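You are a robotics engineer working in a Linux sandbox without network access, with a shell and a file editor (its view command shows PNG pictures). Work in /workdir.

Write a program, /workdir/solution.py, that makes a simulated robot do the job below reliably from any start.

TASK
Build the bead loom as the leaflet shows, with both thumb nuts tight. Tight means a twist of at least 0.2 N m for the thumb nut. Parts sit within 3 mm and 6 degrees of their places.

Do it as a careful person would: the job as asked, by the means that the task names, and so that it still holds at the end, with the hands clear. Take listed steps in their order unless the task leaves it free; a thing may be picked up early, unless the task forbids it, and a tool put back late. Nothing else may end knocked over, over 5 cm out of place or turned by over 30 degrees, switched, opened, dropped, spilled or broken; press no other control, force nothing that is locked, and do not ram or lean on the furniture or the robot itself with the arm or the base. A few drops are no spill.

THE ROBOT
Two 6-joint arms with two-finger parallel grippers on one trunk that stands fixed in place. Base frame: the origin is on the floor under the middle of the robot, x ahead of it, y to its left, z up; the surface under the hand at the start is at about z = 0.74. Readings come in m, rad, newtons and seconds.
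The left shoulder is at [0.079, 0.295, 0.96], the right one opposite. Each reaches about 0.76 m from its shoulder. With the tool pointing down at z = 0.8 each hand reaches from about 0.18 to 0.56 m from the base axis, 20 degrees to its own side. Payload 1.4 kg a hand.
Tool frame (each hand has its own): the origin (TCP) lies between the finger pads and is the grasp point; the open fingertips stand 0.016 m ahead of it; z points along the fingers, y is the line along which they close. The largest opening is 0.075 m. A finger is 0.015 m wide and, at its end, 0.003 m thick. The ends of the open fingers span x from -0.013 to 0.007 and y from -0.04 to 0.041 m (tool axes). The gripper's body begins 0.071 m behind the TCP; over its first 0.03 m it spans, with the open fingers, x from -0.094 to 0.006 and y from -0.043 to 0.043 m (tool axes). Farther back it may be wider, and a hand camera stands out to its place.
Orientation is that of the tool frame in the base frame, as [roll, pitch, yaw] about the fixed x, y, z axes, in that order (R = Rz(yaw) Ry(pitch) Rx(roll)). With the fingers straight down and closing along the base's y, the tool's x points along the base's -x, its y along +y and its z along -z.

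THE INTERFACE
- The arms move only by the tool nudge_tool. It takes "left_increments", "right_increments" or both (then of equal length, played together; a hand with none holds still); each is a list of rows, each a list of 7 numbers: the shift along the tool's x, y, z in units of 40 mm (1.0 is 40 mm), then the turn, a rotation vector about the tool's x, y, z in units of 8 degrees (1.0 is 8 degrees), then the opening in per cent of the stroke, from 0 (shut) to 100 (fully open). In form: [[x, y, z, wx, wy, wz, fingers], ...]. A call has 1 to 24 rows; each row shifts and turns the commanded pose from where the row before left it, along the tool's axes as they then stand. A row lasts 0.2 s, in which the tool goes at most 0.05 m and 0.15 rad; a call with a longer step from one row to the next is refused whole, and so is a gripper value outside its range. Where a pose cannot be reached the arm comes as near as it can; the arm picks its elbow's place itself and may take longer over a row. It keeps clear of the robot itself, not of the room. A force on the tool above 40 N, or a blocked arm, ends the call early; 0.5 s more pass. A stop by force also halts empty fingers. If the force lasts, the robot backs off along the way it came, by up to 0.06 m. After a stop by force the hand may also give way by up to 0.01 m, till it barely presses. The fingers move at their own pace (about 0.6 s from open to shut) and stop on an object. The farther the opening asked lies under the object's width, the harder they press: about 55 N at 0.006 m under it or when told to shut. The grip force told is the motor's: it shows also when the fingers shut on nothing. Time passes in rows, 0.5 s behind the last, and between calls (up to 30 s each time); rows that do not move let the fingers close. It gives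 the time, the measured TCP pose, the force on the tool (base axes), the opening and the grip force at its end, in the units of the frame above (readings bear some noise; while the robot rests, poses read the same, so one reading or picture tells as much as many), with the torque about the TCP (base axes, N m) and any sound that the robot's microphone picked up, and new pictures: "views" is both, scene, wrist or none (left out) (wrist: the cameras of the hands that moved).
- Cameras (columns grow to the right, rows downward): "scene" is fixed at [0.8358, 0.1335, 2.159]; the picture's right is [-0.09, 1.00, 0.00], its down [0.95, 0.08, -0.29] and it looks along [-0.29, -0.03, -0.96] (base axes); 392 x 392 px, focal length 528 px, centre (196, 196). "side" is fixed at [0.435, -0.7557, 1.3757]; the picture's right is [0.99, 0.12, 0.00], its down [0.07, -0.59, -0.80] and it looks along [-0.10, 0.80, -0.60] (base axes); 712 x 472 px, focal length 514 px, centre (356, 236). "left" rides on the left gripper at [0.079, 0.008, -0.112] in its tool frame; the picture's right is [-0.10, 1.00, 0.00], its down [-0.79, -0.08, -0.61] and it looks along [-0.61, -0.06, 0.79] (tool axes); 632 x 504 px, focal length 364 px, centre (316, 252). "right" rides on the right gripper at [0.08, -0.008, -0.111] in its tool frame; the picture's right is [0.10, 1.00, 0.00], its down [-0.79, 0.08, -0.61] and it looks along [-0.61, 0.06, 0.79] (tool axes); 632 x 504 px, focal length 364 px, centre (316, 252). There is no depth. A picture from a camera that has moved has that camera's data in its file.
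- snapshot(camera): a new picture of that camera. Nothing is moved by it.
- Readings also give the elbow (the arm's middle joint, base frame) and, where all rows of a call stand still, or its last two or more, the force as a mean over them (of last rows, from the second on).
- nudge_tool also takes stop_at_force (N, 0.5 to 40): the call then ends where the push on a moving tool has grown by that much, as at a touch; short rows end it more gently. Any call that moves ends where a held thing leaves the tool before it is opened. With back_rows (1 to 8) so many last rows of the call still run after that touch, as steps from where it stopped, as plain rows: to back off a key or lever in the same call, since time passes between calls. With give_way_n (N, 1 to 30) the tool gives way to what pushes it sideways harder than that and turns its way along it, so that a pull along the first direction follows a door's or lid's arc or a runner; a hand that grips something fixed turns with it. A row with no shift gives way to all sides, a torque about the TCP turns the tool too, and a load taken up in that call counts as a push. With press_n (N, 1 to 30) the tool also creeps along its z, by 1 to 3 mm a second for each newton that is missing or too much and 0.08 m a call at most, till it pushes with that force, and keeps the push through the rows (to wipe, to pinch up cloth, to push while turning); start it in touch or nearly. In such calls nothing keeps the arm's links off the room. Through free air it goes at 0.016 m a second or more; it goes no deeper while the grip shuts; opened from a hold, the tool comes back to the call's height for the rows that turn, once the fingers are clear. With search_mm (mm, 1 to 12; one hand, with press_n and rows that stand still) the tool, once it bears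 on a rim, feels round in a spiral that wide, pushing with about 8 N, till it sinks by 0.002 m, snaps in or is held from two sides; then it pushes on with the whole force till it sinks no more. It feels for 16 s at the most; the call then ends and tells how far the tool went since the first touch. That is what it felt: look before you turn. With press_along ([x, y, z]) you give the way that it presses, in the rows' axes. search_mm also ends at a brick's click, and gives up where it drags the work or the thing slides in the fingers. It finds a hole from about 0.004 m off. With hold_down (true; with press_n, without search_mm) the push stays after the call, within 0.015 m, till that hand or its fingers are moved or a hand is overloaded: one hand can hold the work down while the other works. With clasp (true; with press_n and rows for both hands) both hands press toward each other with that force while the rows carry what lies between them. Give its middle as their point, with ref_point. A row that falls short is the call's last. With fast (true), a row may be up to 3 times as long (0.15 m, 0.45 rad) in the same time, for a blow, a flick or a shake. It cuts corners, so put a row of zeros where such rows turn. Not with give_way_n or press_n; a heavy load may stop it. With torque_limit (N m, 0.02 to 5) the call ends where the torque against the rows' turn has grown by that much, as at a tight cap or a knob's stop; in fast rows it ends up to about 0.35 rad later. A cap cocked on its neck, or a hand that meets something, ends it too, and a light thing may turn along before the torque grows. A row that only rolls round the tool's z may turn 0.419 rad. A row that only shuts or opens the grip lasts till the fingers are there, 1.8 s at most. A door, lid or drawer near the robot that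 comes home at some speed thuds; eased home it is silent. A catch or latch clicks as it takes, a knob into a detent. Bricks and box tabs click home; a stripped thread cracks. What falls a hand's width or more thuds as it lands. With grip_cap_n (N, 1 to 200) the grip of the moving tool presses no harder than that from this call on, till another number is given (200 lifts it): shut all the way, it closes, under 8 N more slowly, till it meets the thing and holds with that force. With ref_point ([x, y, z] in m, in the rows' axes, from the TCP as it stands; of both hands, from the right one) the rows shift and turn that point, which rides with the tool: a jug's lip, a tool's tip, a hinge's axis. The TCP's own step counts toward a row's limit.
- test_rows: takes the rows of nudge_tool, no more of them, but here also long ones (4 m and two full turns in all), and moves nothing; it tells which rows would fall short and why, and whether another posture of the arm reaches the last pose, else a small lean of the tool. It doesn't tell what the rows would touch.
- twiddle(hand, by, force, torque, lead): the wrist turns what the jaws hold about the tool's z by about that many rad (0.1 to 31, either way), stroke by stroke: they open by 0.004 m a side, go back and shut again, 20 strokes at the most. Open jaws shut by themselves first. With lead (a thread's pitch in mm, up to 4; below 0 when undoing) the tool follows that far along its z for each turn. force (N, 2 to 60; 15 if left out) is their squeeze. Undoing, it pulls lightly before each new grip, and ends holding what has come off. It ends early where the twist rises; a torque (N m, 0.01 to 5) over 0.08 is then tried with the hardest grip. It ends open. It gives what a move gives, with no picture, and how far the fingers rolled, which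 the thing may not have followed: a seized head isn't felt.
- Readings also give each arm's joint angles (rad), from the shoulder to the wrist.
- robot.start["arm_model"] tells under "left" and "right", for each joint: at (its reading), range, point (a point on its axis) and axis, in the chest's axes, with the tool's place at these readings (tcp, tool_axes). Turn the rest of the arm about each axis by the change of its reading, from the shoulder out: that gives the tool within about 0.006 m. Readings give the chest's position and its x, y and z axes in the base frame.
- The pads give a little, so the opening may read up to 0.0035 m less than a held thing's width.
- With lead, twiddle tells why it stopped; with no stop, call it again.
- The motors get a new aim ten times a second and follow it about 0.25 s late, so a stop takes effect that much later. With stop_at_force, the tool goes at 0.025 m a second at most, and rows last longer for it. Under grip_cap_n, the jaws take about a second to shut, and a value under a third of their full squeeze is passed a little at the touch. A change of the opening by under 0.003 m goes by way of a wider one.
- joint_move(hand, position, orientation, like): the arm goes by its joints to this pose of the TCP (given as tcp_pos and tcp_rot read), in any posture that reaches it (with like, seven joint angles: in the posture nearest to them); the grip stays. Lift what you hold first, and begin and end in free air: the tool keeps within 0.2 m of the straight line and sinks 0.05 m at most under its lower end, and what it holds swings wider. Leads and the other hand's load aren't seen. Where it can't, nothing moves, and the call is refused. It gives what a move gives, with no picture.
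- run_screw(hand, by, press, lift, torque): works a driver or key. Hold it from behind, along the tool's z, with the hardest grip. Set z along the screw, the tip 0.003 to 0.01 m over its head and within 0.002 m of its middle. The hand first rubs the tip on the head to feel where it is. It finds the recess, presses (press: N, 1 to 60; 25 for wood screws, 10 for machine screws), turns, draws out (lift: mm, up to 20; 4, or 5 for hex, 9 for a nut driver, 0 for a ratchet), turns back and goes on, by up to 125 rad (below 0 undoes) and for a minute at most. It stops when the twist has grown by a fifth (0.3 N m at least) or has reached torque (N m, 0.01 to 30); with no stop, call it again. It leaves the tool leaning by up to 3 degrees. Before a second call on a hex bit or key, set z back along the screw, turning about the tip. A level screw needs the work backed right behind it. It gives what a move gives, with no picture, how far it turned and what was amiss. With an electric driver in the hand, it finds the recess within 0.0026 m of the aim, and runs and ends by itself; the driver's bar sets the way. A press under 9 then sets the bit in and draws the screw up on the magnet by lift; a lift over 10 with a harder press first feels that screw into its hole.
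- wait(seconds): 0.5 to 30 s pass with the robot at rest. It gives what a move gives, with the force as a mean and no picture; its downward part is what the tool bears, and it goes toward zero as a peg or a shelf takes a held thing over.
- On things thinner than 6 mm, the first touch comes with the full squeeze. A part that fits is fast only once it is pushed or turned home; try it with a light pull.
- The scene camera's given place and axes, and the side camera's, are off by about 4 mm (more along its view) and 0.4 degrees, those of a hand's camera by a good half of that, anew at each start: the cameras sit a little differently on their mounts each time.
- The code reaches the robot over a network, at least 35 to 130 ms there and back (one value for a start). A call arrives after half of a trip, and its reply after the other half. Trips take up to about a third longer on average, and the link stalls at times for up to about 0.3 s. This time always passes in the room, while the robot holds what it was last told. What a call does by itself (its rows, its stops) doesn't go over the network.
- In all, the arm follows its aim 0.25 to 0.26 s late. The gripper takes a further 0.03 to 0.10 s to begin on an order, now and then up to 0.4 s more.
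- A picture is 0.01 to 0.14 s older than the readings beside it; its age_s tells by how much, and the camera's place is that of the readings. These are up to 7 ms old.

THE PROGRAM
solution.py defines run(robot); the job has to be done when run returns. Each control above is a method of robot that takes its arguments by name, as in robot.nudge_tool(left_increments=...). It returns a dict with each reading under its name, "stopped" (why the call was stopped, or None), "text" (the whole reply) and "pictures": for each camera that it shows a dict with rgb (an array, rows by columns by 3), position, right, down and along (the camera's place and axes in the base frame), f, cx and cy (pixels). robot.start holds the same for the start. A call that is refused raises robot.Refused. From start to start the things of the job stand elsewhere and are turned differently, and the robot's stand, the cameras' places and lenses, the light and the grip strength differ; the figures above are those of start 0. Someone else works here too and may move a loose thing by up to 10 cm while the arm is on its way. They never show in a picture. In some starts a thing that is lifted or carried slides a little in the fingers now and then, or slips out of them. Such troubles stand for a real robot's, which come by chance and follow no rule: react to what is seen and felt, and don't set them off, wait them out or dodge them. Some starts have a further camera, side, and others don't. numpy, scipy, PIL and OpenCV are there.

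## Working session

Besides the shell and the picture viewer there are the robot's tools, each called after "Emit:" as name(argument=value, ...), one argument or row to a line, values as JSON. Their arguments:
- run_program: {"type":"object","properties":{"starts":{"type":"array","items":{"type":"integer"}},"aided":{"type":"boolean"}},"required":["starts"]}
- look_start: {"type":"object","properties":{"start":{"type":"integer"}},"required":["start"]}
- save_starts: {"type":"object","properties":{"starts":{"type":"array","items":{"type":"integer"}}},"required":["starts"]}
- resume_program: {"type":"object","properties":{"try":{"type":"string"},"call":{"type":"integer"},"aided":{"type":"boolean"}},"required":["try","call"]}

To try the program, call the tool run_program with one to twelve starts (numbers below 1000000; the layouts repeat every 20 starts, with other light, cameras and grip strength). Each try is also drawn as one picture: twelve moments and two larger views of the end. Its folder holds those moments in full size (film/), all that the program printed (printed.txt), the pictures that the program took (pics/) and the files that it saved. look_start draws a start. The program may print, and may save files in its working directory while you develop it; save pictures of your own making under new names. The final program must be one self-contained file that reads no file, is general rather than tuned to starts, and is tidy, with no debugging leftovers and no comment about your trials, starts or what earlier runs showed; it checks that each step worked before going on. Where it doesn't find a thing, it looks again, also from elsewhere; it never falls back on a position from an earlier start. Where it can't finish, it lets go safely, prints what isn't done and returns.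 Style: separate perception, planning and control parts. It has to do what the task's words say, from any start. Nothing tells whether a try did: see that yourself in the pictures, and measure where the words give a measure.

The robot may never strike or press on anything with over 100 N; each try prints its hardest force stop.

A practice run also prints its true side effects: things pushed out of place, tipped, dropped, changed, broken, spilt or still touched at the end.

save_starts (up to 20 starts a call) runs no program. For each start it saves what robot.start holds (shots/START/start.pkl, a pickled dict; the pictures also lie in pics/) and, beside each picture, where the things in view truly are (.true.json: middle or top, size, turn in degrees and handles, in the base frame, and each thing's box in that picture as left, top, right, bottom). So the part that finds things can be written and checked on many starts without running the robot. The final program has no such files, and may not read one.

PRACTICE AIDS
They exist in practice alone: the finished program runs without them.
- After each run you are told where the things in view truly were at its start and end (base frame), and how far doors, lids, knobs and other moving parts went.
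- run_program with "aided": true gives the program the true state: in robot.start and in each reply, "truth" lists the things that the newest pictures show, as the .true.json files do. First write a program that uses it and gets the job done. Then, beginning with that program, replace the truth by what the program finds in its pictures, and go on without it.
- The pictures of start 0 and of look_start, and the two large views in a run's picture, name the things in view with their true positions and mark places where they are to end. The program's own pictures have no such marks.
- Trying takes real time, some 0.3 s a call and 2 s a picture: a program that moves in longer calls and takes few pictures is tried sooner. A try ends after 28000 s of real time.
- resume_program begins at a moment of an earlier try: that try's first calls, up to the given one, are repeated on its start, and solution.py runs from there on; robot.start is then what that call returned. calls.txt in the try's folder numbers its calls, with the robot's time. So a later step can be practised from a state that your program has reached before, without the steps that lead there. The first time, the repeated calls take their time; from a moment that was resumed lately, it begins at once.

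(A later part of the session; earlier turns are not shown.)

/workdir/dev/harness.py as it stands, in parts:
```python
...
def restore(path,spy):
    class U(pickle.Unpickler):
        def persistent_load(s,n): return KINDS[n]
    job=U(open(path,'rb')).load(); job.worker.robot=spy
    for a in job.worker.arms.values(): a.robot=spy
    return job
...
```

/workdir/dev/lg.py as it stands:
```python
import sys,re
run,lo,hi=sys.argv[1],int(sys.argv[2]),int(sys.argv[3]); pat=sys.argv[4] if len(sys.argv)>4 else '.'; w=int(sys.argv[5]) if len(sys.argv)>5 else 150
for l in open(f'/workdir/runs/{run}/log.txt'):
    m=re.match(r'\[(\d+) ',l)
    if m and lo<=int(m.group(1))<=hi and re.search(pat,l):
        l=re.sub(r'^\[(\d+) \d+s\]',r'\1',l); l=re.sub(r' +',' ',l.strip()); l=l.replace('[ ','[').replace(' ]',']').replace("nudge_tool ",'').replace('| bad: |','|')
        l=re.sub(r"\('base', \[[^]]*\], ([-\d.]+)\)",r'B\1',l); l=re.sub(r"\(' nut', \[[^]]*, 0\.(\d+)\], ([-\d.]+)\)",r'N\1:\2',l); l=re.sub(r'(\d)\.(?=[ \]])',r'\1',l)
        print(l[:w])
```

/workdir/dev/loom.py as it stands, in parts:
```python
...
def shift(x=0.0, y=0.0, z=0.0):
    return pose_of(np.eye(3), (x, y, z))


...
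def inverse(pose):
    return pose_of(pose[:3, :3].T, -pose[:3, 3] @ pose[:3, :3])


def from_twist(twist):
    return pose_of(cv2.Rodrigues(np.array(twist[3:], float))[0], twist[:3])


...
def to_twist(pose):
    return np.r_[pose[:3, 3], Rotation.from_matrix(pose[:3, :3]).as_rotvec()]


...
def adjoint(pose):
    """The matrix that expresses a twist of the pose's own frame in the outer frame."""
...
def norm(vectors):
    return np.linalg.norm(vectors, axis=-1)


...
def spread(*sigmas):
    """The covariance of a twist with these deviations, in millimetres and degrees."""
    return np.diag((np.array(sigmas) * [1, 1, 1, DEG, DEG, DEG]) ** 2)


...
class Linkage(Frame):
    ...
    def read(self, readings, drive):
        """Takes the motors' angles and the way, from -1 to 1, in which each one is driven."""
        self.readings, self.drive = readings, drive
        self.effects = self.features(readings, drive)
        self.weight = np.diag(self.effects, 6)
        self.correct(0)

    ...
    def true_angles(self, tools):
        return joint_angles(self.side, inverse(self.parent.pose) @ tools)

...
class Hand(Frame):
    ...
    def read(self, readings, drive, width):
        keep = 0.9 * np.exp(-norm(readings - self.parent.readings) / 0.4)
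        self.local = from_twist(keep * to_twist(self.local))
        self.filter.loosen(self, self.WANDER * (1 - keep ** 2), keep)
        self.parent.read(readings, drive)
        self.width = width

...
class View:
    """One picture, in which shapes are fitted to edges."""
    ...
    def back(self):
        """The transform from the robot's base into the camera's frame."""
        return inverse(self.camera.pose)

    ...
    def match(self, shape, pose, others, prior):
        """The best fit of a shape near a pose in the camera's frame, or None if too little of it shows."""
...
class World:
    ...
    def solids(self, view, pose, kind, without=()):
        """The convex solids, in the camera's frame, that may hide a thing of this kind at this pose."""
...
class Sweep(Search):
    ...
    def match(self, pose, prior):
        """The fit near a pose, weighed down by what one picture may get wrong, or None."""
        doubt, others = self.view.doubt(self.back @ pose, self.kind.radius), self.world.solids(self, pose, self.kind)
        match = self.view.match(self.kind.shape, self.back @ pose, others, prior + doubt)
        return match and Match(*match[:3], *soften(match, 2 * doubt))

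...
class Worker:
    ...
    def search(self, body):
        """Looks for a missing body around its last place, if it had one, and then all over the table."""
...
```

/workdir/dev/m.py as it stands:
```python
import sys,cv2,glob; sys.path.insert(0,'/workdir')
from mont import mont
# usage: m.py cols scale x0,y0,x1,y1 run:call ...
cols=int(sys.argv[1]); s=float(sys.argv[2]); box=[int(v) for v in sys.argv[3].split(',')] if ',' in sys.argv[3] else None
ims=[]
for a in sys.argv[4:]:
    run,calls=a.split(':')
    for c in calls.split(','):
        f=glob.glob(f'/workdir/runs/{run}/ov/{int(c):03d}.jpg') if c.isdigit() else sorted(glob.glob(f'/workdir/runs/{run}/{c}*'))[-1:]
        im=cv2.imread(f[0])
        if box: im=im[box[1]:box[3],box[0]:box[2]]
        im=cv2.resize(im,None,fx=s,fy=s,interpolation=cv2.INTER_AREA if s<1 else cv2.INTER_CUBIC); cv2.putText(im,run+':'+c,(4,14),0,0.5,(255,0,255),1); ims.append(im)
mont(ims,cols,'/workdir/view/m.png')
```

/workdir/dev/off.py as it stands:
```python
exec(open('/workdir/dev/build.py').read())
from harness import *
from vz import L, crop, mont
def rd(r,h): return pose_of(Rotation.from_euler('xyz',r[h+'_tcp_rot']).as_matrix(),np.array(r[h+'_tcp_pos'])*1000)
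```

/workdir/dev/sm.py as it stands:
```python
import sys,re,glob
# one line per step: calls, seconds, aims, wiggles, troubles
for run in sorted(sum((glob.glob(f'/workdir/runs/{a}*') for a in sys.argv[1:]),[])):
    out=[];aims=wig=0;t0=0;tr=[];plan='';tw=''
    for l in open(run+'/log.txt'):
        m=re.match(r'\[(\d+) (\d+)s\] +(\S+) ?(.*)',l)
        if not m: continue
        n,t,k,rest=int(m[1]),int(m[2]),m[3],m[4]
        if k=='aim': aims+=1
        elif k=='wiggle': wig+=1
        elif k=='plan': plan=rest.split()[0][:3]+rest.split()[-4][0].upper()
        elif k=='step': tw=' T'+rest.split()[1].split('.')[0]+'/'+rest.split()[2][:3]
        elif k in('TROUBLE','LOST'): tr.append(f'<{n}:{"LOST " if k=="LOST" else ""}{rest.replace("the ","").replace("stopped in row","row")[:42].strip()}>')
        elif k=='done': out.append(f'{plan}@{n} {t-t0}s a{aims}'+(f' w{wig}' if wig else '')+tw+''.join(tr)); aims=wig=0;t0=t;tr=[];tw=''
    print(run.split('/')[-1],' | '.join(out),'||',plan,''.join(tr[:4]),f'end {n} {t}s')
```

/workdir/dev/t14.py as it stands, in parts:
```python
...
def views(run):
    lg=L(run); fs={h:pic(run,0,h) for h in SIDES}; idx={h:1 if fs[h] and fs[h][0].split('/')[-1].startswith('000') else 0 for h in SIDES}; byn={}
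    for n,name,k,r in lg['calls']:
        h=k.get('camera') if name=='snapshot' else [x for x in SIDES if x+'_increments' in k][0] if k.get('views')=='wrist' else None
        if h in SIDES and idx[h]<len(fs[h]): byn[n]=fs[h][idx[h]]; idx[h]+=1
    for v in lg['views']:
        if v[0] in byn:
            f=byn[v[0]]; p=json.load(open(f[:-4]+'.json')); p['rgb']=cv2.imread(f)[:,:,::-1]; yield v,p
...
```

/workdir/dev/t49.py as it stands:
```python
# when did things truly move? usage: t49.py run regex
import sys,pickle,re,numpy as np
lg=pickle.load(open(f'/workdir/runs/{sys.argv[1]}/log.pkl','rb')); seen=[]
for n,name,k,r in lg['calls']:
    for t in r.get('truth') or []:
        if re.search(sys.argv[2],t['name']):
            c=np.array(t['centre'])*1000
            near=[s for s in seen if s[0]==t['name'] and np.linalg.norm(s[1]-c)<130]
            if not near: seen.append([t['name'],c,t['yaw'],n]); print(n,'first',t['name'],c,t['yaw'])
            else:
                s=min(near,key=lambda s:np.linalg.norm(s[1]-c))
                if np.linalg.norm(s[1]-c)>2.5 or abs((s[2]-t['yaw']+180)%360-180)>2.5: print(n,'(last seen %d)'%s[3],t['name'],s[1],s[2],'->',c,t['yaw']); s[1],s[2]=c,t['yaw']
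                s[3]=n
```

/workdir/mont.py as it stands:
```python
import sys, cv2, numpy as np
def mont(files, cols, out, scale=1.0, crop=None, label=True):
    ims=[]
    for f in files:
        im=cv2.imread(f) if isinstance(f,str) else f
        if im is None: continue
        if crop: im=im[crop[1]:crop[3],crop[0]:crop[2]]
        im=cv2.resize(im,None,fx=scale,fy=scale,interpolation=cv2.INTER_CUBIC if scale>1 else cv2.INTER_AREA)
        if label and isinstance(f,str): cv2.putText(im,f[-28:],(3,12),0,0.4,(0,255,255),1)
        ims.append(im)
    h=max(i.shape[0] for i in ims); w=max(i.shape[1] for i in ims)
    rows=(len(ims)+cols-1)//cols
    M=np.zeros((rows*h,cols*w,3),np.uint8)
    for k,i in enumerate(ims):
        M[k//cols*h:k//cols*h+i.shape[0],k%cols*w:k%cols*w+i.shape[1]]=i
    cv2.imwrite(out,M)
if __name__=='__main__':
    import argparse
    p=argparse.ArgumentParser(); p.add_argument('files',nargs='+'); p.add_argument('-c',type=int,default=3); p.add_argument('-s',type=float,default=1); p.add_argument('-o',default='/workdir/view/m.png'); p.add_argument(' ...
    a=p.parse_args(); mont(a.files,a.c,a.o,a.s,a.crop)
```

```bash
cd /workdir && python dev/sm.py 032 | cut -c1-700; python dev/t49.py 032_start132 reed | tail -8;  python dev/lg.py 032_start132 405 470 . 170 | head -50
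```

```text
032_start128 cheL@41 111s a4 | cheL@62 48s a3 w1 | cheL@82 43s a4 w1 | cheR@105 57s a2 w2 | barL@128 48s a4 | barR@164 94s a2<142:LOST base [518.9  26.  741. ]><142:base is not where it was><151:LOST base [518.3  25.5 740.1]><151:base is not where it was> | barR@184 35s a4 | nutL@284 243s a5 T57/-0. | nutR@441 360s a7 T54/-0. | rolL@461 41s a2 | rolR@480 38s a2 | reeL@498 37s a2 | reeR@519 43s a5 | teaR@540 40s a4 | redL@571 71s a6 w1 || redL  end 573 1316s
032_start129 cheL@42 124s a5 | cheL@63 42s a4 | cheR@83 41s a2 | cheR@103 42s a2 w1 | barL@124 42s a3 | barR@147 53s a3 w2 | nutR@252 258s a4 T62/0.0<151:nut has moved> | nutR@362 277s a3 T64/-0.<257:LOST nut [315.4 220.5 739.9]><257:nut is not where it was> | rolL@382 40s a2 | rolR@402 39s a3 | reeL@424 42s a4 | reeR@443 38s a3 | teaR@464 40s a4 | redL@491 61s a4 || redL  end 492 1144s
032_start130 cheL@40 107s a3 | cheL@60 42s a2 w1 | cheR@81 43s a3 | cheR@100 36s a2 | barL@120 43s a2 w1 | barR@141 45s a3 | nutL@233 227s a4 T59/0.0 | nutL@337 256s a5 w1 T65/-0. | rolL@360 47s a5 | rolR@382 45s a5 | reeL@401 39s a3 | reeR@420 36s a3 | teaR@440 36s a3 | redL@472 69s a3<444:LOST red spool [459.4 357.2 740.3]><444:red spool is not where it was> || redL  end 473 1076s
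032_start131 cheL@40 112s a3 | cheL@59 38s a2 | cheR@80 42s a3 | cheR@99 35s a2 | barL@121 44s a2 | barR@143 53s a3 w2 | nutL@246 268s a5 T53/-0.<148:LOST nut [677.4 -22.8 740.3]><148:nut is not where it was> | nutR@346 250s a5 T55/0.0 | rolL@366 43s a2 | rolR@388 46s a4 | reeL@410 46s a4 | reeR@432 48s a6 | teaR@452 38s a3 | redL@475 53s a3 || redL  end 476 1121s
032_start132 cheL@84 259s a2 w1 | cheL@103 42s a2 w1 | cheR@124 43s a2 | cheL@146 45s a3 w1 | barL@166 38s a2 | barR@189 49s a5 | nutL@292 252s a6 T65/-0. | nutR@377 229s a3 T61/0.9 | rolL@394 32s a2 | rolR@414 38s a3 | reeL@433 36s a2 || reeR <445:row 9 (right hand): held thing left tool;><445:LOST reed [ 470.7 -165.8  872.6]><456:LOST reed [702.6 -76.  745.7]><456:reed cannot be brought to its place> end 638 1833s
032_start133 cheL@43 117s a4 w1 | cheL@63 40s a2 w1 | cheL@84 40s a5 | cheR@107 49s a3 w1 | barL@128 40s a4 | barL@137 24s a2<136:LOST bar [583.1 542.8 740.1]> | barL@145 24s a1<144:LOST bar [530.3 519.3 740. ]> | barL@166 48s a2 w2 | nutL@259 225s a6 T53/-0. | nutR@355 249s a6 w1 T46/4.4 | rolL@396 89s a5<369:row 5 (left hand): held thing left tool; c><369:LOST roller [504.3 269.3 823.6]> | rolR@423 58s a7 | reeL@444 43s a3 | reeR@467 43s a5 | teaR@488 40s a4 | redL@513 49s a3 || redL  end 514 1183s
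032_start134 cheL@41 117s a3 w1 | cheL@60 37s a3 | cheR@83 45s a4 | cheR@100 32s a2 | barL@119 38s a2 | barR@141 44s a2 | nutL@234 239s a4 T55/0.0 | nutR@328 239s a6 T57/0.0 | rolL@367 91s a8<343:row 8 (left hand): held thing left tool; c><343:LOST roller [560.5 233.3 882.1]> | rolR@388 41s a3 | reeL@410 47s a6 | reeR@430 38s a3 | teaR@449 37s a2 | redL@473 49s a3 || redL  end 475 1100s
032_start135 cheL@41 111s a4 | cheL@61 42s a3 | cheR@82 48s a2 w1 | cheR@102 43s a4 w1 | barL@127 52s a4 | barL@149 42s a4 | nutL@248 244s a5 T52/-0. | nutR@345 254s a6 w1 T56/0.0 | rolL@364 36s a2 | rolR@384 41s a3 | reeL@403 38s a2 | reeR@422 38s a3 | teaR@445 46s a4 | redL@470 51s a4 || redL  end 471 1090s
032_start136 cheL@40 105s a3 | cheL@60 40s a3 | cheR@84 54s a6 w1 | cheL@105 51s a2 w2 | barL@126 41s a4 | barR@150 54s a5 w1 | nutL@251 254s a6 w1 T58/-0. | nutR@393 340s a4 w1 T56/0.0 | rolL@414 42s a3 | rolR@434 41s a3 | reeL@456 44s a5 | reeR@477 43s a5 | teaL@500 48s a5 | redL@523 45s a5 || redL  end 524 1207s
032_start137 cheL@43 110s a6 | cheL@63 37s a3 | cheR@87 56s a6 w1 | cheR@108 45s a3 w1 | barL@130 42s a4 | barR@151 45s a2 w1 | nutL@251 238s a5 T57/-0. | nutR@346 238s a5 T55/0.0 | rolL@373 56s a8 | rolR@394 42s a4 | reeL@418 48s a5 | reeR@437 41s a2 w1 | teaR@456 37s a3 | redL@480 50s a4 || redL  end 481 1090s
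032_start138 cheL@39 106s a2 | cheL@59 41s a3 | cheR@79 41s a3 | cheR@96 31s a2 | barL@118 44s a4 | barR@139 41s a2 | nutL@231 233s a4 w1 T55/0.0 | nutR@321 228s a3 T55/0.0 | rolL@340 39s a2 | rolR@361 42s a4 | reeL@379 38s a2 | reeR@401 45s a6 | teaR@422 40s a5 | redL@448 56s a2 || redL  end 449 1030s
032_start139 cheL@40 124s a3 | cheR@62 46s a4 | cheR@82 38s a5 | cheR@101 43s a2 w2 | barL@120 41s a2 | barR@142 46s a3 w1 | nutL@238 250s a5 w3 T56/0.0 | nutR@425 426s a8 w1 T70/0.0 | rolL@446 43s a3 | rolR@467 40s a3 | reeL@489 43s a4 | reeR@512 43s a4 | teaR@530 34s a2 | redL@555 57s a2 || redL  end 556 1279s
426 first spring reed [468. 195. 851.] -90.0
428 (last seen 427) spring reed [468. 195. 851.] -90.0 -> [469. 196. 837.] -89.0
429 (last seen 428) spring reed [469. 196. 837.] -89.0 -> [470. 195. 829.] -89.0
430 (last seen 429) spring reed [470. 195. 829.] -89.0 -> [469. 196. 819.] -89.0
442 (last seen 441) spring reed [ 462. -200.  760.] -87.0 -> [ 461. -198.  781.] -87.0
444 first spring reed [ 402. -434.  746.] -109.0
445 (last seen 444) spring reed [ 402. -434.  746.] -109.0 -> [ 367. -534.  746.] 70.0
446 first spring reed [ 351. -623.    6.] -141.0
405 see r base 0.89/115 rolle 0.77/110 | hand [0.2 0.2 -0.2]
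407 see r base 0.87/121 rolle 0.78/110 | hand [-0.3 -0.1 -0.3]
407 aim [-0.8 -1.1 -1.4] 0.28
408 see r base 0.86/121 rolle 0.75/110 | hand [0.2 0.1 0.1]
408 aim [-0.6 -0.2 -1.3] 0.31
409 see r base 0.86/124 rolle 0.75/109 | hand [-0.9 -1 0]
409 at [0.5 -0.8 19.6 -0.2 -0.3 -0.2]
410 see r base 0.85/136 rolle 0.78/86 | hand [0.1 -0.1 0.4]
410 at [-0.3 0.2 5.4 0.2 0 -0]
411 see r base 0.81/134 rolle 0.74/72 | hand [-0 0.4 -0.3]
411 at [-0.4 0.1 0.5 0.1 0.1 0]
414 see r base 0.92/110 rolle 0.86/105 | hand [0 -0.2 -0.5]
414 seated [-0.1 0.1 -0.1 0 -0.1 0]
414 done 9
414 plan reed left 0.19 8 12
418 see l rest 0.70/188 reed 0.73/122 | hand [-0.6 0.3 0.1]
420 see l rest 0.62/169 reed 0.79/120 | hand [-0.4 0.1 -0.2]
420 aim [0.9 -1 1.7] 0.43
421 see l rest 0.60/155 reed 0.79/118 | hand [-0.1 -0.7 0]
421 at grasp [0.5 -0.8 0.1]
424 see l reed 0.84/81 | hand [0.2 1 -0.9]
424 in hand [-1.1 -0.2 0.7 -0.4 1.2 -0] 10.90
426 see l base 0.88/157 reed 0.82/82 | hand [-0.3 -0.6 -0.3]
428 see l base 0.90/156 reed 0.82/82 | hand [-0.2 -0.1 0]
428 aim [-0.4 0.3 -0.9] 0.31
429 see l base 0.89/163 reed 0.76/82 | hand [-0.4 0.6 -0.2]
429 at [0.7 -0.4 11.4 0 0.3 0.2]
430 see l base 0.86/180 reed 0.81/64 | hand [0.1 -0.8 -0.1]
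430 at [-0.9 -0.1 1.5 -0 0.5 0.1]
433 see l base 0.89/138 reed 0.76/123 | hand [0 0.2 -0.3]
433 seated [-0 -0.2 0.1 0 0.8 -0]
433 done 10
433 plan reed right 0.31 8 12
436 see r rest 0.75/179 reed 0.88/114 | hand [-0 -0.6 -0.4]
438 see r rest 0.68/163 reed 0.88/117 | hand [0.2 -0.3 0]
438 aim [0 0.9 0.4] 0.37
439 see r rest 0.66/148 reed 0.87/116 | hand [-0.2 0.6 -0.3]
439 at grasp [0.2 2 1]
442 see r reed 0.89/81 | hand [-0.5 -0 -0.5]
442 in hand [-1.3 0.2 -0.5 -0.1 1.1 0] 10.80
444 !! | stopped in row 9 (right hand): the held thing left the tool; the commanded pose is now the measured one
445 TROUBLE stopped in row 9 (right hand): the held thing left the tool; the commanded pose is now the measured one
445 LOST reed [470.7 -165.8 872.6]
446 !! | heard: thud
446 see r | hand [-0.2 -0.3 -0.4]
446 sweep reed 0.57 [692.8 -87.4 746]
449 see l | hand [-1.1 -0.9 -0.5]
449 SWEEP reed 0.34 [696.9 -88.8 746.3] [0 -0 1] [-1 0 0] True 2
449 swept 4.1s False []
452 see r | hand [0.2 0.1 -0.6]
```

```bash
cd /workdir && grep -l "left the tool" runs/0{1,2,3}*/log.txt | while read f; do r=$(basename $(dirname $f)); python - "$f" "$r" <<'E'
import sys,re
L=open(sys.argv[1]).read().split('\n'); plan=hand=''; inj=False
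for i,l in enumerate(L):
    if ' plan ' in l: plan=l
    if 'in hand' in l: hand=l
    if 'strokes' in l: plan=l; hand=''
    if '!!' in l and 'left the tool' in l and 'strokes' not in plan:
        print(sys.argv[2],re.sub(' +',' ',plan),'|',re.sub(' +',' ',hand),'|',re.search(r'\[\d+ \d+s\]',l).group(0),re.search(r'row \d+',l).group(0))
E
done
```

```text
015_start14 [121 296s] plan nut left 0.17 8 26 | [129 318s] in hand [ -3.6 3. -22.9 0.1 0.1 0. ] | [130 320s] row 1
018_start20 [338 856s] plan reed left 0.45 8 11.50 | [347 877s] in hand [-2.3 -0.2 -0.5 0.1 0.9 0.1] 10.70 | [348 879s] row 8
022_start42  |  | [28 89s] row 13
023_start23 [109 264s] plan cheek right 2.01 8 30 | [103 252s] in hand [-0.6 -0.2 0.4 0.2 0.7 0.4] 29.10 | [118 278s] row 1
026_start116 [387 950s] plan reed left 0.23 8 12 | [396 970s] in hand [-1.5 -0.1 1.2 -0.1 1.4 0.1] 11.00 | [398 973s] row 7
026_start117 [80 192s] plan cheek right 1.34 8 30 | [88 209s] in hand [-0.4 0.6 0.4 -0. 0.3 0.3] 29.30 | [90 212s] row 9
027_start202  |  | [29 111s] row 13
029_start220 [58 164s] plan cheek right 2.54 8 30 | [67 192s] in hand [ 0.9 -0.5 0.2 -0.1 -0.7 0.2] 28.80 | [69 196s] row 11
030_start124 [323 797s] plan roller left 0.29 8 22 | [333 820s] in hand [-0.1 -0.4 1.3 0.1 -0.6 0.6] 20.70 | [335 823s] row 9
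032_start132 [433 1063s] plan reed right 0.31 8 12 | [442 1083s] in hand [-1.3 0.2 -0.5 -0.1 1.1 0. ] 10.80 | [444 1086s] row 9
032_start133 [355 856s] plan roller left 0.26 8 22 | [364 876s] in hand [ 1.5 -0.2 -9.1 0.2 -0.3 0.3] 20.40 | [368 884s] row 5
032_start134 [328 791s] plan roller left 0.24 8 22 | [340 819s] in hand [-2.5 0.1 0.1 -0.1 1. -0.1] 21.00 | [342 822s] row 8Traceback (most recent call last):
  File "<stdin>", line 8, in <module>
AttributeError: 'NoneType' object has no attribute 'group'
```

```bash
cd /workdir && python dev/lg.py 032_start133 355 368 . 150; python dev/lg.py 032_start128 136 165 . 150; python dev/lg.py 032_start139 250 425 'stroke|end |TROUB' 130 | head -50
```

```text
355 see l base 0.89/109 nut 0.78/86 | hand [0.6 1.6 -0.3]
355 nut at [-0.2 0.1 -0.4] [B-96.0, N787:-103.0, N787:38.0]
355 done 7
355 plan roller left 0.26 8 22
358 see l rest 0.72/165 rolle 0.87/123 | hand [0.1 -0.9 -0.7]
360 see l rest 0.69/151 rolle 0.86/135 | hand [0.3 0.4 -0.5]
360 aim [0.2 0.8 0.2] 0.28
361 see l rest 0.70/121 rolle 0.80/135 | hand [0 -0.7 -0.5]
361 at grasp [-1.8 0.5 -1.1]
364 see l rolle 0.75/112 | hand [0.4 0.9 0.6]
364 in hand [1.5 -0.2 -9.1 0.2 -0.3 0.3] 20.40
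366 see l base 0.90/127 rolle 0.76/113 | hand [-1.2 0.8 0.3]
368 !! | stopped in row 5 (left hand): the held thing left the tool; the commanded pose is now the measured one
136 see r bar 0.88/127 | hand [-0.2 -0.2 0.1]
136 at grasp [0 0 0.9]
139 see r bar 0.92/85 | hand [-0.8 -0.2 0]
139 in hand [0 0.1 -0.5 -0.1 -0.2 -0] 20.70
142 see r base 0.20/205 bar 0.70/85 | bad: rest 0.54/139 cheek 0.19/94 cheek 0.12/245 cheek 0.20/130 bar 0.31/100 | hand [1 -0.4 2]
142 LOST base [518.9 26 741]
142 TROUBLE the base is not where it was
147 see l | bad: rest 0.36/78 rolle 0.44/50 | hand [-0.2 0.3 0.1]
147 found base [518.3 25.9 740] 90.79
151 see r base 0.12/229 bar 0.66/85 | bad: leafl 0.28/19 cheek 0.21/97 cheek 0.12/245 cheek 0.25/131 bar 0.21/92 | hand [1.1 0.3 3.9]
151 LOST base [518.3 25.5 740.1]
151 TROUBLE the base is not where it was
157 see l | bad: rest 0.35/72 rolle 0.42/53 | hand [-0 0.2 0.3]
157 found base [518 25.7 740] 90.81
160 see r bar 0.75/85 | hand [2.3 -0.7 0.1]
163 found bar [380.1 -141.7 740] 30.00
164 see r bar 0.95/127 | hand [-0.4 -0.1 0.1]
164 done 5
164 plan bar right 1.10 8 22
261 strokes right 30 500 445
268 stroke 0 [-0.1 1.9 -0.5] [-0.2 -0.1 -0.1] [B115.0, N787:83.0, N793:2.0]
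269 end 445 [-5.5 -1.4 -5.6] 7.00 25.30
271 stroke 55 [4.9 2.2 1.7] [-0.9 0.2 0.2] [B114.0, N787:82.0, N793:-52.0]
272 end 445 [-2.8 -1.1 -1.1] 5.00 25.40
274 stroke 110 [4.1 2 0.6] [-1.4 -0.9 -2.6] [B114.0, N787:82.0, N793:-105.0]
275 end 445 [-3.9 -1.6 -3.2] 9.00 25.50
277 stroke 165 [3.6 2.3 0.7] [-0.7 -1.5 -0.1] [B114.0, N787:82.0, N792:-159.0]
278 end 445 [-3.2 -1.2 -1] 5.00 25.00
280 stroke 220 [4.2 1.9 1.1] [-3 -0.7 -4.7] [B114.0, N787:82.0, N792:146.0]
281 end 445 [-4.4 -1.8 -4.6] 8.00 25.40
284 stroke 275 [5.2 2.6 1.3] [-0.6 0.8 0.2] [B114.0, N787:82.0, N792:93.0]
285 end 445 [-2.3 -0.9 0.5] 6.00 25.30
287 stroke 330 [3.8 2.3 0.1] [1.3 -0.6 1.6] [B114.0, N787:82.0, N792:39.0]
288 end 445 [-3.4 -1.3 1.4] 8.00 25.20
290 stroke 385 [5.3 2.5 2] [-3.8 -0.7 -5.3] [B114.0, N787:82.0, N792:-14.0]
291 end 445 [-5.3 -1.4 -4.5] 4.00 25.30
293 stroke 440 [4.7 2.7 1.2] [-1.7 0.5 0.6] [B114.0, N787:82.0, N792:-68.0]
294 end 445 [-3.5 -1.2 -0.2] 5.00 25.50
296 stroke 495 [5.3 2.7 1.3] [-3.5 -0.5 -6.1] [B114.0, N787:82.0, N791:-123.0]
297 end 445 [-5.5 -2.4 -6] 9.00 25.20
299 stroke 550 [5.1 2.7 0.2] [-0.5 -2 0.1] [B114.0, N787:82.0, N791:-176.0]
300 end 445 [-5.9 -2.2 -0.5] 8.00 25.30
303 stroke 605 [4.3 3 1.6] [-3.9 0.3 -1.9] [B114.0, N787:82.0, N791:130.0]
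304 end 445 [-5.5 -1.9 -5] 7.00 25.20
306 stroke 660 [4.8 3 1.6] [-2.2 -2.9 0.2] [B114.0, N787:82.0, N791:77.0]
307 end 445 [-6.5 -2.8 0.6] 4.00 25.30
309 stroke 715 [4.1 2.3 0.1] [-1.8 -1.4 1.1] [B114.0, N787:82.0, N791:24.0]
310 end 445 [-5.4 -2.4 0.8] 5.00 25.60
312 stroke 770 [4.4 3 0.9] [-2.3 -1.3 1.1] [B114.0, N787:82.0, N791:-31.0]
313 end 445 [-5.4 -2.5 1.1] 6.00 25.10
315 stroke 825 [4.3 2.7 2.5] [-0.8 -0 1.5] [B114.0, N787:82.0, N791:-85.0]
316 end 445 [-5.1 -1.9 -0.7] 7.00 25.00
318 stroke 880 [4.2 2.4 2] [-1.3 0.6 1.1] [B114.0, N787:82.0, N79:-138.0]
319 end 445 [-3.6 -1.6 0.4] 5.00 25.30
322 stroke 935 [2.8 1.8 1.9] [-1.9 0.3 -0.9] [B114.0, N787:82.0, N79:168.0]
323 end 445 [-4 -2 -1.6] 7.00 25.50
325 stroke 990 [4 2.5 2.4] [-1.3 -1.6 -1.7] [B114.0, N787:82.0, N79:114.0]
326 end 445 [-5.1 -2.1 -2] 8.00 25.50
328 stroke 1045 [3.2 2.4 1.5] [-1.4 -0.3 -1.7] [B114.0, N787:82.0, N79:60.0]
329 end 445 [-5.4 -2.1 -5.1] 5.00 25.20
331 stroke 1100 [4.6 2.6 2.6] [-2.4 0.4 -1.4] [B114.0, N787:82.0, N79:7.0]
332 end 445 [-3.7 -1.8 -1.6] 9.00 25.60
334 stroke 1155 [4.4 2.1 2.1] [-3 -0.1 -0.6] [B114.0, N787:82.0, N79:-47.0]
335 end 445 [-4.5 -2.1 -1.4] 7.00 24.90
337 stroke 1210 [4.5 2.9 2] [-5.5 -1.5 -4.1] [B114.0, N787:82.0, N79:-101.0]
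338 end 445 [-7.2 -3.5 -6.6] 4.00 25.30
341 stroke 1265 [4.4 1.3 1.6] [-0.3 0.5 0.7] [B114.0, N787:82.0, N789:-153.0]
342 end 445 [-3.5 -1.7 -3.1] 7.00 25.90
344 stroke 1320 [3.8 3 1.3] [-0.1 -0.7 1.9] [B114.0, N787:82.0, N789:153.0]
```

```bash
cd /workdir && python dev/m.py 3 0.5 - 032_start133:361,364,366 032_start128:139,142,151
```

```text
(no output)
```

View /workdir/view/m.png

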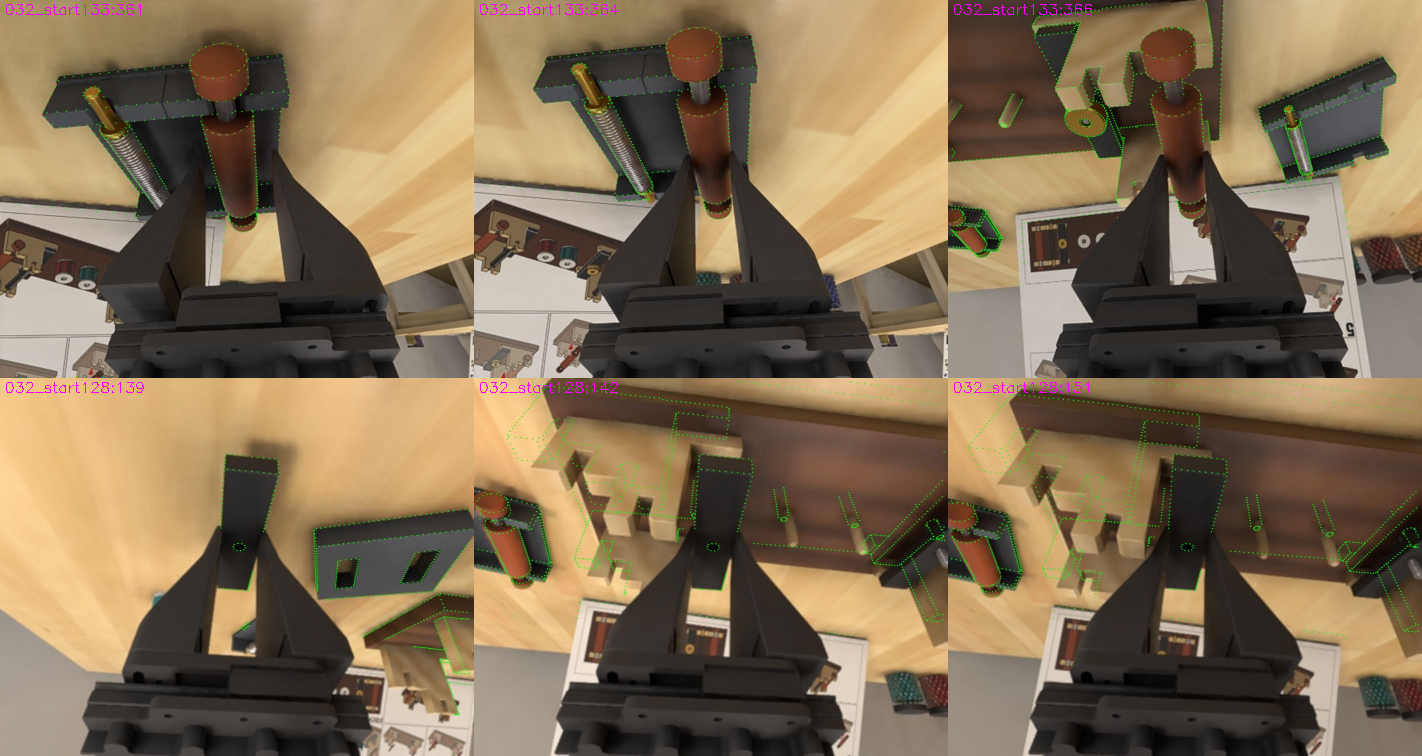

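```bash
cd /workdir && python dev/lg.py 032_start128 80 136 'see r|plan|found|LOST' 170; python dev/lg.py 032_start128 164 184 'see r|plan|found|LOST' 170; python dev/t49.py 032_start128 'base|stand|rest' | tail; sed -n '/^class Filter/,$p' src/p2_estimate.py
```

```text
82 plan cheek right 4.22 8 30
87 see r stand 0.85/163 cheek 0.75/264 | hand [-0.1 0.6 0.5]
89 see r stand 0.84/145 cheek 0.74/262 | hand [0 0.6 -0.2]
90 see r stand 0.86/111 cheek 0.69/259 | hand [0.7 0.4 0]
93 see r cheek 0.67/256 | hand [-0.6 0.1 0.4]
96 see r base 0.75/349 cheek 0.84/254 | hand [0.4 -0.8 0.1]
98 see r base 0.83/288 cheek 0.82/254 | hand [-0.1 0.5 0]
99 see r base 0.82/287 cheek 0.82/254 | hand [-1.1 0.2 -0.2]
100 see r base 0.82/293 cheek 0.82/254 | hand [0.1 -0.1 0.5]
101 see r base 0.80/278 cheek 0.79/232 | hand [0.3 0.3 0]
102 see r base 0.81/271 cheek 0.77/228 | hand [-0.5 -0.6 -0.1]
105 see r base 0.82/358 cheek 0.81/263 | hand [-0.2 0.4 0.2]
105 plan bar left 0.61 8 22
128 plan bar right 1.01 8 22
132 see r bar 0.92/127 | hand [2.2 0.4 0.1]
134 see r bar 0.94/127 | hand [-2 0 0.1]
135 see r bar 0.93/127 | hand [-0.2 -0 0.5]
136 see r bar 0.88/127 | hand [-0.2 -0.2 0.1]
164 see r bar 0.95/127 | hand [-0.4 -0.1 0.1]
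164 plan bar right 1.10 8 22
166 see r bar 0.94/112 | hand [0.6 0.2 0.2]
168 see r bar 0.94/127 | hand [0.3 -0.7 0.1]
169 see r bar 0.93/127 | hand [-0.4 -0.7 -0.1]
172 see r bar 0.82/90 | hand [-0.2 0.2 0.3]
175 see r base 0.68/151 bar 0.79/91 | hand [-2.2 0.1 -1.4]
177 see r base 0.84/114 bar 0.66/91 | hand [1 0.7 0]
178 see r base 0.84/114 bar 0.75/91 | hand [-1.7 0.6 -1.2]
179 see r base 0.83/116 bar 0.70/91 | hand [1.2 -0.2 0.4]
180 see r base 0.83/108 bar 0.59/91 | hand [-0.9 -0.5 -0.3]
181 see r base 0.76/140 bar 0.57/88 | hand [-0.5 -0.3 -0.2]
184 see r base 0.86/144 bar 0.57/109 | hand [-0.3 -0 -0.5]
184 plan nut left 0.05 8 26
1 first loom base [522.  33. 766.] -89.0
1 first cheek stand [ 419. -233.  748.] 25.0
2 first cheek stand [427. 330. 748.] -10.0
33 first roller rest [590. 302. 751.] -122.0
72 first roller rest [ 600. -250.  751.] -103.0
class Filter:
    """The joint covariance of the error terms of all frames."""

    def __init__(self):
        self.frames, self.cov = [], np.zeros((0, 0))

    def add(self, frame, cov):
        self.frames.append(frame)
        self.cov = block_diag(self.cov, cov)
        return slice(len(self.cov) - len(cov), len(self.cov))

    def loosen(self, frame, cov, keep=1.0):
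        """Keeps a share of what is known of the frame's own terms and adds this uncertainty."""
        self.cov[frame.slot] *= keep
        self.cov[:, frame.slot] *= keep
        self.cov[frame.slot, frame.slot] += cov

    def update(self, jacobian, information, pull):
        link = self.cov @ jacobian.T
        gain = link @ np.linalg.inv(np.eye(6) + information @ jacobian @ link)
        self.cov -= gain @ information @ link.T
        self.cov = (self.cov + self.cov.T) / 2
        step = gain @ pull
        for frame in self.frames:
            frame.correct(step[frame.slot])


class Frame:
    """A pose relative to a parent frame (None is the robot's base), with a twist as its error."""

    def __init__(self, estimates, parent, local, cov):
        self.filter, self.parent, self.local = estimates, parent, local
        self.slot = estimates.add(self, cov)

    @property
    def pose(self):
        return self.parent.pose @ self.local if self.parent else self.local

    def jacobian(self):
        """The frame's twist about the base origin for each error term of the filter."""
        result = self.parent.jacobian() if self.parent else np.zeros((6, len(self.filter.cov)))
        result[:, self.slot] += self.own_jacobian()
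        return result

    def own_jacobian(self):
        return adjoint(self.pose)

    def correct(self, step):
        self.local = self.local @ from_twist(step)


class Linkage(Frame):
    """An arm's joints, which differ from their readings by offset, sag under weight and backlash."""

    MASSES = [(1, (0, 0, 132), 1.2), (2, (120, 0, 50), 0.9), (3, (20, 0, -50), 0.45), (4, (0, 0, -30), 0.4),
              (5, (0, 0, -90), 0.7)]

    def __init__(self, estimates, side):
        mount = Frame(estimates, None, SAME, spread(5, 5, 3, 0.1, 0.1, 0.5))
        sigmas = np.r_[[30] * 6, 0, 1, 2.5, 6, 6, 0, [2.5] * 6] / 1000
        super().__init__(estimates, mount, SAME, np.diag(sigmas ** 2))
        self.side = side
        self.terms = np.r_[[0] * 6, 0, 1.3, 3, 7, 7, 0, -2.5, [0] * 5] / 1000
        self.read(np.zeros(6), np.zeros(6))

    def features(self, q, drive):
        links = link_poses(self.side, q)
        twists, torque = joint_twists(self.side, links), np.zeros(6)
        for link, centre, mass in self.MASSES:
            weight = -9.81e-3 * mass * Z
            torque[:link + 1] += (np.r_[weight, np.cross(carry(links[link], centre), weight)] @ twists)[:link + 1]
        return np.hstack([np.eye(6), np.diag(torque), np.diag(drive)])

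    def read(self, readings, drive):
        """Takes the motors' angles and the way, from -1 to 1, in which each one is driven."""
        self.readings, self.drive = readings, drive
        self.effects = self.features(readings, drive)
        self.weight = np.diag(self.effects, 6)
        self.correct(0)

    def correct(self, step):
        self.terms = self.terms + step
        self.links = link_poses(self.side, self.readings + self.effects @ self.terms)
        self.local = self.links[-1]

    def own_jacobian(self):
        return adjoint(self.parent.pose) @ joint_twists(self.side, self.links) @ self.effects

    def true_angles(self, tools):
        return joint_angles(self.side, inverse(self.parent.pose) @ tools)

    def readings_at(self, tool, drive=np.zeros(6)):
        q = self.true_angles(tool)
        return q - self.features(q - self.terms[:6], drive) @ self.terms if np.isfinite(q).all() else q


class Hand(Frame):
    """The true tool frame: the linkage's, plus a small error that changes as the arm moves."""

    WANDER = spread(0.7, 0.7, 0.7, 0.2, 0.2, 0.2)
    FINGERS, PALM, JAWS = {side: finger_shape(side) for side in (1, -1)}, palm_shape(), open_jaws_shape()

    def __init__(self, estimates, name):
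        side = SIDES[name]
        super().__init__(estimates, Linkage(estimates, side), SAME, self.WANDER)
        mount = shift(79.5, 7.9 * side, -111.4) @ turn(Z, (90 + 5.6 * side) * DEG) @ turn(X, -37.74 * DEG)
        self.camera = Frame(estimates, self, mount, spread(2.5, 2.5, 3.5, 0.3, 0.3, 0.3))
        self.name, self.side, self.width = name, side, FULL_OPENING

    def read(self, readings, drive, width):
        keep = 0.9 * np.exp(-norm(readings - self.parent.readings) / 0.4)
        self.local = from_twist(keep * to_twist(self.local))
        self.filter.loosen(self, self.WANDER * (1 - keep ** 2), keep)
        self.parent.read(readings, drive)
        self.width = width

    def readings_at(self, tool, drive=np.zeros(6)):
        """The motor angles at which the tool truly has this pose."""
        return self.parent.readings_at(tool @ inverse(self.local), drive)

    def pose_at(self, readings):
        """The pose that the tool truly has at these motor angles."""
        linkage = self.parent
        q = readings + linkage.features(readings, np.zeros(6)) @ linkage.terms
        return linkage.parent.pose @ tool_pose(self.side, q) @ self.local

    def parts(self):
        """The gripper's shapes with their poses."""
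        pose = self.pose
        fingers = [(shape, pose @ shift(y=side * self.width / 2)) for side, shape in self.FINGERS.items()]
        return fingers + [(self.PALM, pose)]
```

```bash
cd /workdir/dev && cat > t55.py <<'E'
from t14 import *
run=sys.argv[1]; ck=sys.argv[2]; calls=[int(x) for x in sys.argv[3].split(',')]
np.set_printoptions(precision=1,suppress=True)
lg=L(run)
for (n,h,q,d,H,C,bs,wd),p in views(run):
    if n in calls:
        job=restore(f'/workdir/runs/{run}/ck_{ck}.pkl',None); w=job.world
        hand=w.hands[h]; hand.read(q,d,wd); v=View(p,hand.camera); H0=hand.pose; base=w.base; best=None
        print(n,'q',np.degrees(q),'drive',d,'weight',hand.parent.weight, [c[3][h+'_joint angles'] for c in lg['calls'] if c[0]==n])
        pose=v.back@base.pose; t=time.time()
        for dx,dy in itertools.product((-20,-10,0,10,20),repeat=2):
            P=shift(dx,dy,0)@pose; A=adjoint(inverse(P)); prior=A@spread(7,7,7,1.5,1.5,1.5)@A.T
            m=v.match(BASE.shape,P,w.solids(v,base.pose,BASE,[base]),prior)
            if m and m.count>80 and (best is None or m.score>best[0]): best=(m.score,P@from_twist(m.twist),dx,dy)
        Ht=base.pose@inverse(best[1])@inverse(hand.camera.local)
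        print('  score',best[0],best[2:],'hand err',(Ht-H0)[:3,3],np.degrees(to_twist(inverse(H0)@Ht)[3:]),'joints',np.degrees(hand.parent.true_angles(Ht)-hand.parent.true_angles(H0)),time.time()-t)
E
ls ../runs/032_start128/ck*; python t55.py 032_start128 128 96,142,151,175
```

```text
../runs/032_start128/ck_020.pkl
../runs/032_start128/ck_041.pkl
../runs/032_start128/ck_062.pkl
../runs/032_start128/ck_082.pkl
../runs/032_start128/ck_105.pkl
../runs/032_start128/ck_128.pkl
../runs/032_start128/ck_144.pkl
../runs/032_start128/ck_153.pkl
../runs/032_start128/ck_164.pkl
../runs/032_start128/ck_184.pkl
../runs/032_start128/ck_284.pkl
../runs/032_start128/ck_441.pkl
../runs/032_start128/ck_461.pkl
../runs/032_start128/ck_480.pkl
../runs/032_start128/ck_498.pkl
../runs/032_start128/ck_519.pkl
../runs/032_start128/ck_540.pkl
96 q [26.6 53.8 51.5 68.  93.9 20.9] drive [ 0.   0.8  0.2 -0.8 -0.1  0.6] weight [ 0.  11.6  5.3  0.3 -0.1 -0. ] [[0.464, 0.939, 0.0, 0.899, 1.187, 1.639, 0.363]]
  score 0.7545190306170239 (0, -20) hand err [-0.4 -1.2 -0.2] [ 0.1  0.1 -0.1] joints [-0.1 -0.1  0.3 -0.   0.  -0.2] 1.1014528274536133
142 q [30.8 61.1 45.1 60.5 99.7 24.4] drive [ 0.2  0.8 -1.  -1.  -0.   0.3] weight [ 0.  12.4  5.5  0.5 -0.1 -0. ] [[0.538, 1.066, 0.0, 0.785, 1.056, 1.74, 0.426]]
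  score 0.6156416788405159 (-10, 20) hand err [-10.9  -7.7 -11.8] [ 1.1  2.  -0.4] joints [-0.1 -1.   4.4 -1.1 -0.  -0.1] 1.0773227214813232
151 q [30.8 60.6 47.3 58.5 99.6 24.6] drive [-0.   1.  -1.  -0.7  0.1 -0.1] weight [ 0.  12.3  5.5  0.5 -0.1  0. ] [[0.538, 1.058, 0.0, 0.824, 1.023, 1.737, 0.429]]
  score 0.570162783461627 (20, 10) hand err [-13.4  -7.4 -13.3] [ 1.   2.5 -0.7] joints [-0.  -0.9  4.5 -0.9 -0.3 -0.3] 1.0393705368041992
175 q [ 31.6  54.2  60.1  42.5 104.2  23.5] drive [ 0.2  1.   0.9 -1.   0.4  0.5] weight [ 0.  12.1  5.7  0.8 -0.2  0. ] [[0.552, 0.946, 0.0, 1.051, 0.74, 1.817, 0.41]]
  score 0.6889179937220385 (-10, 0) hand err [ 0.5 -0.5 -0.5] [-0.2 -0.2 -0. ] joints [-0.1 -0.3  0.7 -0.8 -0.2 -0.2] 0.8936786651611328
```

```bash
cd /workdir/dev && python - <<'E'
import pickle,numpy as np
np.set_printoptions(precision=1,suppress=True,linewidth=200)
L=pickle.load(open('/workdir/runs/032_start128/log.pkl','rb'))
for n,h,fn,q0,c0,cm,q,w in L['moves']:
    if h=='right' and (136<=n<=153 or 172<=n<=178):
        r=[c[3] for c in L['calls'] if c[0]==n][0]
        print(n,fn,len(cm),'q',np.degrees(q),'cmd-q',1000*(cm[-1]-q),'F',r['right_wrist_force'],r['right_tcp_pos'])
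for c in L['calls']:
    if c[0] in (139,142,151,175,177): print(c[0],[(t['centre'],t['yaw'],t['tilt']) for t in c[3]['truth'] if 'bar' in t['name'] or 'base' in t['name']])
for v in L['views']:
    if v[0] in (139,142,151,175,177): print(v[0],[(k,P[:3,3]) for k,P in v[6] if k in('bar','base')])
E
```

```text
136 glide 4 q [ -7.1  27.  127.8   9.2  86.2 -15.9] cmd-q [  5.2  18.3  12.5 -20.    7.4  13.1] F [-0.6, -0.9, 1.4] [0.3812, -0.3412, 0.7561]
137 relax 2 q [ -7.2  27.  127.9   9.   86.1 -15.9] cmd-q [ 1.4 -5.2 -4.4  2.   2.3  3.4] F [0.5, 0.2, -1.0] [0.3815, -0.3412, 0.7557]
138 grip 2 q [ -7.2  27.  127.9   9.   86.1 -16. ] cmd-q [ 1.7 -5.3 -4.3  2.   2.4  3.7] F [0.1, 0.1, -0.2] [0.3815, -0.3413, 0.7557]
139 glide 6 q [ -7.2  23.  126.7  14.   86.1 -15.9] cmd-q [  0.3 -22.7 -15.9  10.4  -0.2   1.4] F [0.5, 0.1, -2.4] [0.3824, -0.3414, 0.7785]
142 travel 29 q [30.8 61.1 45.1 60.5 99.7 24.4] cmd-q [  1.7  14.8 -15.  -21.8  -0.    4. ] F [-4.8, -3.6, -0.6] [0.5118, -0.0423, 0.8337]
143 relax 2 q [30.8 61.1 44.8 60.5 99.7 24.5] cmd-q [ 1.6 -7.9  0.4 -1.9  1.9  2.3] F [-3.3, -2.7, -1.8] [0.5129, -0.0421, 0.8345]
144 glide 7 q [30.6 63.7 32.1 71.6 99.6 24.3] cmd-q [  2.2   2.2 -26.8  20.3   3.    4.3] F [-0.9, -0.6, -0.3] [0.5124, -0.0434, 0.8677]
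145 travel 19 q [-44.7   2.5  96.1  77.9  90.4  -4. ] cmd-q [ -8.  -18.3  14.9   7.2 -10.  -12.3] F [2.2, -2.2, 1.6] [0.2374, -0.4815, 1.0039]
151 travel 22 q [30.8 60.6 47.3 58.5 99.6 24.6] cmd-q [ -0.3  24.9 -23.4  -9.3   1.8  -1.3] F [-2.8, -1.8, 0.6] [0.5109, -0.0419, 0.8276]
152 relax 2 q [30.9 60.4 47.7 58.1 99.5 24.7] cmd-q [ -0.4  -3.  -12.7   4.5   2.7   2.1] F [-1.4, -1.4, -1.6] [0.5104, -0.0413, 0.8274]
153 glide 7 q [30.9 61.5 36.3 69.1 99.5 24.7] cmd-q [-0.3  5.3 -2.7  0.9  1.   2.7] F [-5.1, -4.1, -2.0] [0.5098, -0.0415, 0.8683]
172 glide 6 q [ 26.3  25.2 126.3   1.6  88.1  -6.8] cmd-q [  2.  -20.6 -16.4   8.1   0.3   2.6] F [0.3, -0.4, -2.0] [0.3936, -0.135, 0.7783]
175 travel 25 q [ 31.6  54.2  60.1  42.5 104.2  23.5] cmd-q [  1.7  18.   12.2 -18.4   5.7   6.3] F [0.4, 0.2, 1.3] [0.5318, -0.0375, 0.8325]
177 settle 8 q [ 30.   52.7  67.3  36.6 103.7  22.4] cmd-q [ -7.8 -30.2   2.4 -12.2 -12.7 -14.2] F [4.0, 2.8, -1.5] [0.5302, -0.0547, 0.8132]
178 settle 7 q [ 29.9  52.7  66.6  36.6 103.5  22. ] cmd-q [ -8.  -30.3  16.6 -19.1 -10.7  -9.7] F [4.2, 2.8, -0.7] [0.5341, -0.0538, 0.8174]
139 [([0.522, 0.033, 0.766], -89.0, 0), ([0.521, 0.115, 0.775], -89.0, 0), ([0.39, -0.342, 0.768], 95.0, 0)]
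142 [([0.522, 0.033, 0.766], -89.0, 0), ([0.521, 0.115, 0.775], -89.0, 0), ([0.507, -0.044, 0.808], 91.0, 3)]
151 [([0.522, 0.033, 0.766], -89.0, 0), ([0.521, 0.115, 0.775], -89.0, 0), ([0.502, -0.043, 0.8], 91.0, 3)]
175 [([0.522, 0.033, 0.766], -89.0, 0), ([0.521, 0.115, 0.775], -89.0, 0), ([0.524, -0.032, 0.82], 91.0, 0)]
177 [([0.522, 0.033, 0.766], -89.0, 0), ([0.521, 0.115, 0.775], -89.0, 0), ([0.521, -0.048, 0.801], 91.0, 1)]
139 [('base', array([518.7,  26.2, 741. ])), ('bar', array([517.6, 108. , 770.2])), ('bar', array([ 387.3, -350.3,  763. ]))]
142 [('base', array([518.9,  26. , 741. ])), ('bar', array([517.8, 107.9, 770.3])), ('bar', array([512.9, -44.2, 812.6]))]
151 [('base', array([518.3,  25.5, 740.1])), ('bar', array([517.1, 107.4, 769.3])), ('bar', array([512.2, -42.9, 803.6]))]
175 [('base', array([518.8,  26.1, 740.4])), ('bar', array([517.7, 108. , 769.7])), ('bar', array([520.5, -39.4, 815.3]))]
177 [('base', array([518.8,  26. , 740.5])), ('bar', array([517.7, 107.9, 769.7])), ('bar', array([517.1, -55.6, 795.1]))]
```

```bash
cd /workdir/dev && cat > t56.py <<'E'
import pickle,numpy as np,glob,re,sys
np.set_printoptions(precision=1,suppress=True,linewidth=200)
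rows=[]
for d in sorted(glob.glob('/workdir/runs/03[02]*')+glob.glob('/workdir/runs/02[56]*')):
    try: L=pickle.load(open(d+'/log.pkl','rb'))
    except Exception: continue
    V={v[0]:v for v in L['views']}
    for l in open(d+'/log.txt'):
        m=re.match(r'\[(\d+) \d+s\]\s+see (.) (.*?)\|.*hand \[(.*)\]',l)
        if m and int(m.group(1))>22 and int(m.group(1)) in V:
            n=int(m.group(1)); e=np.array(m.group(4).split(),float); v=V[n]; b=re.search(r'base ([\d.]+)/(\d+)',m.group(3))
            rows.append((d[-12:],n,np.degrees(v[2]),v[3],e,float(b.group(1)) if b else -1))
for r in rows:
    if np.linalg.norm(r[4])>7 or 0<=r[5]<0.5: print(*r)
q=np.array([r[2][2] for r in rows]); e=np.array([np.linalg.norm(r[4]) for r in rows])
for lo in range(25,75,5):
    s=(q>=lo)&(q<lo+5); print(lo,s.sum(),s.any() and np.percentile(e[s],[50,90,100]))
E
python t56.py
```

```text
025_start108 131 [31.1 65.  36.2 65.  99.7 23.6] [ 0.2 -0.  -0.9 -1.   0.3  0.5] [0.5 0.9 1.2] 0.25
025_start108 141 [ 30.7  61.4  46.   59.3 100.   24.2] [-0.1  0.9 -1.  -1.  -0.   0.1] [-0.6  2.1  1.9] 0.24
030_start123 105 [ 42.4  62.4  48.6  32.9 122.   31.1] [-0.1  1.  -1.  -1.   0.5 -0. ] [ 1.2 -0.   0.1] 0.29
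032_start128 142 [30.8 61.1 45.1 60.5 99.7 24.4] [ 0.2  0.8 -1.  -1.  -0.   0.3] [ 1.  -0.4  2. ] 0.2
032_start128 151 [30.8 60.6 47.3 58.5 99.6 24.6] [-0.   1.  -1.  -0.7  0.1 -0.1] [1.1 0.3 3.9] 0.12
25 4 [1.  1.9 2. ]
30 22 [0.7 1.6 2.2]
35 20 [0.8 1.3 1.6]
40 268 [0.7 2.3 4.4]
45 237 [1.1 2.8 4.3]
50 292 [0.7 1.6 4.6]
55 716 [0.7 1.6 4.3]
60 677 [0.7 1.6 3.7]
65 663 [0.7 1.5 4. ]
70 753 [0.6 1.3 3.5]
```

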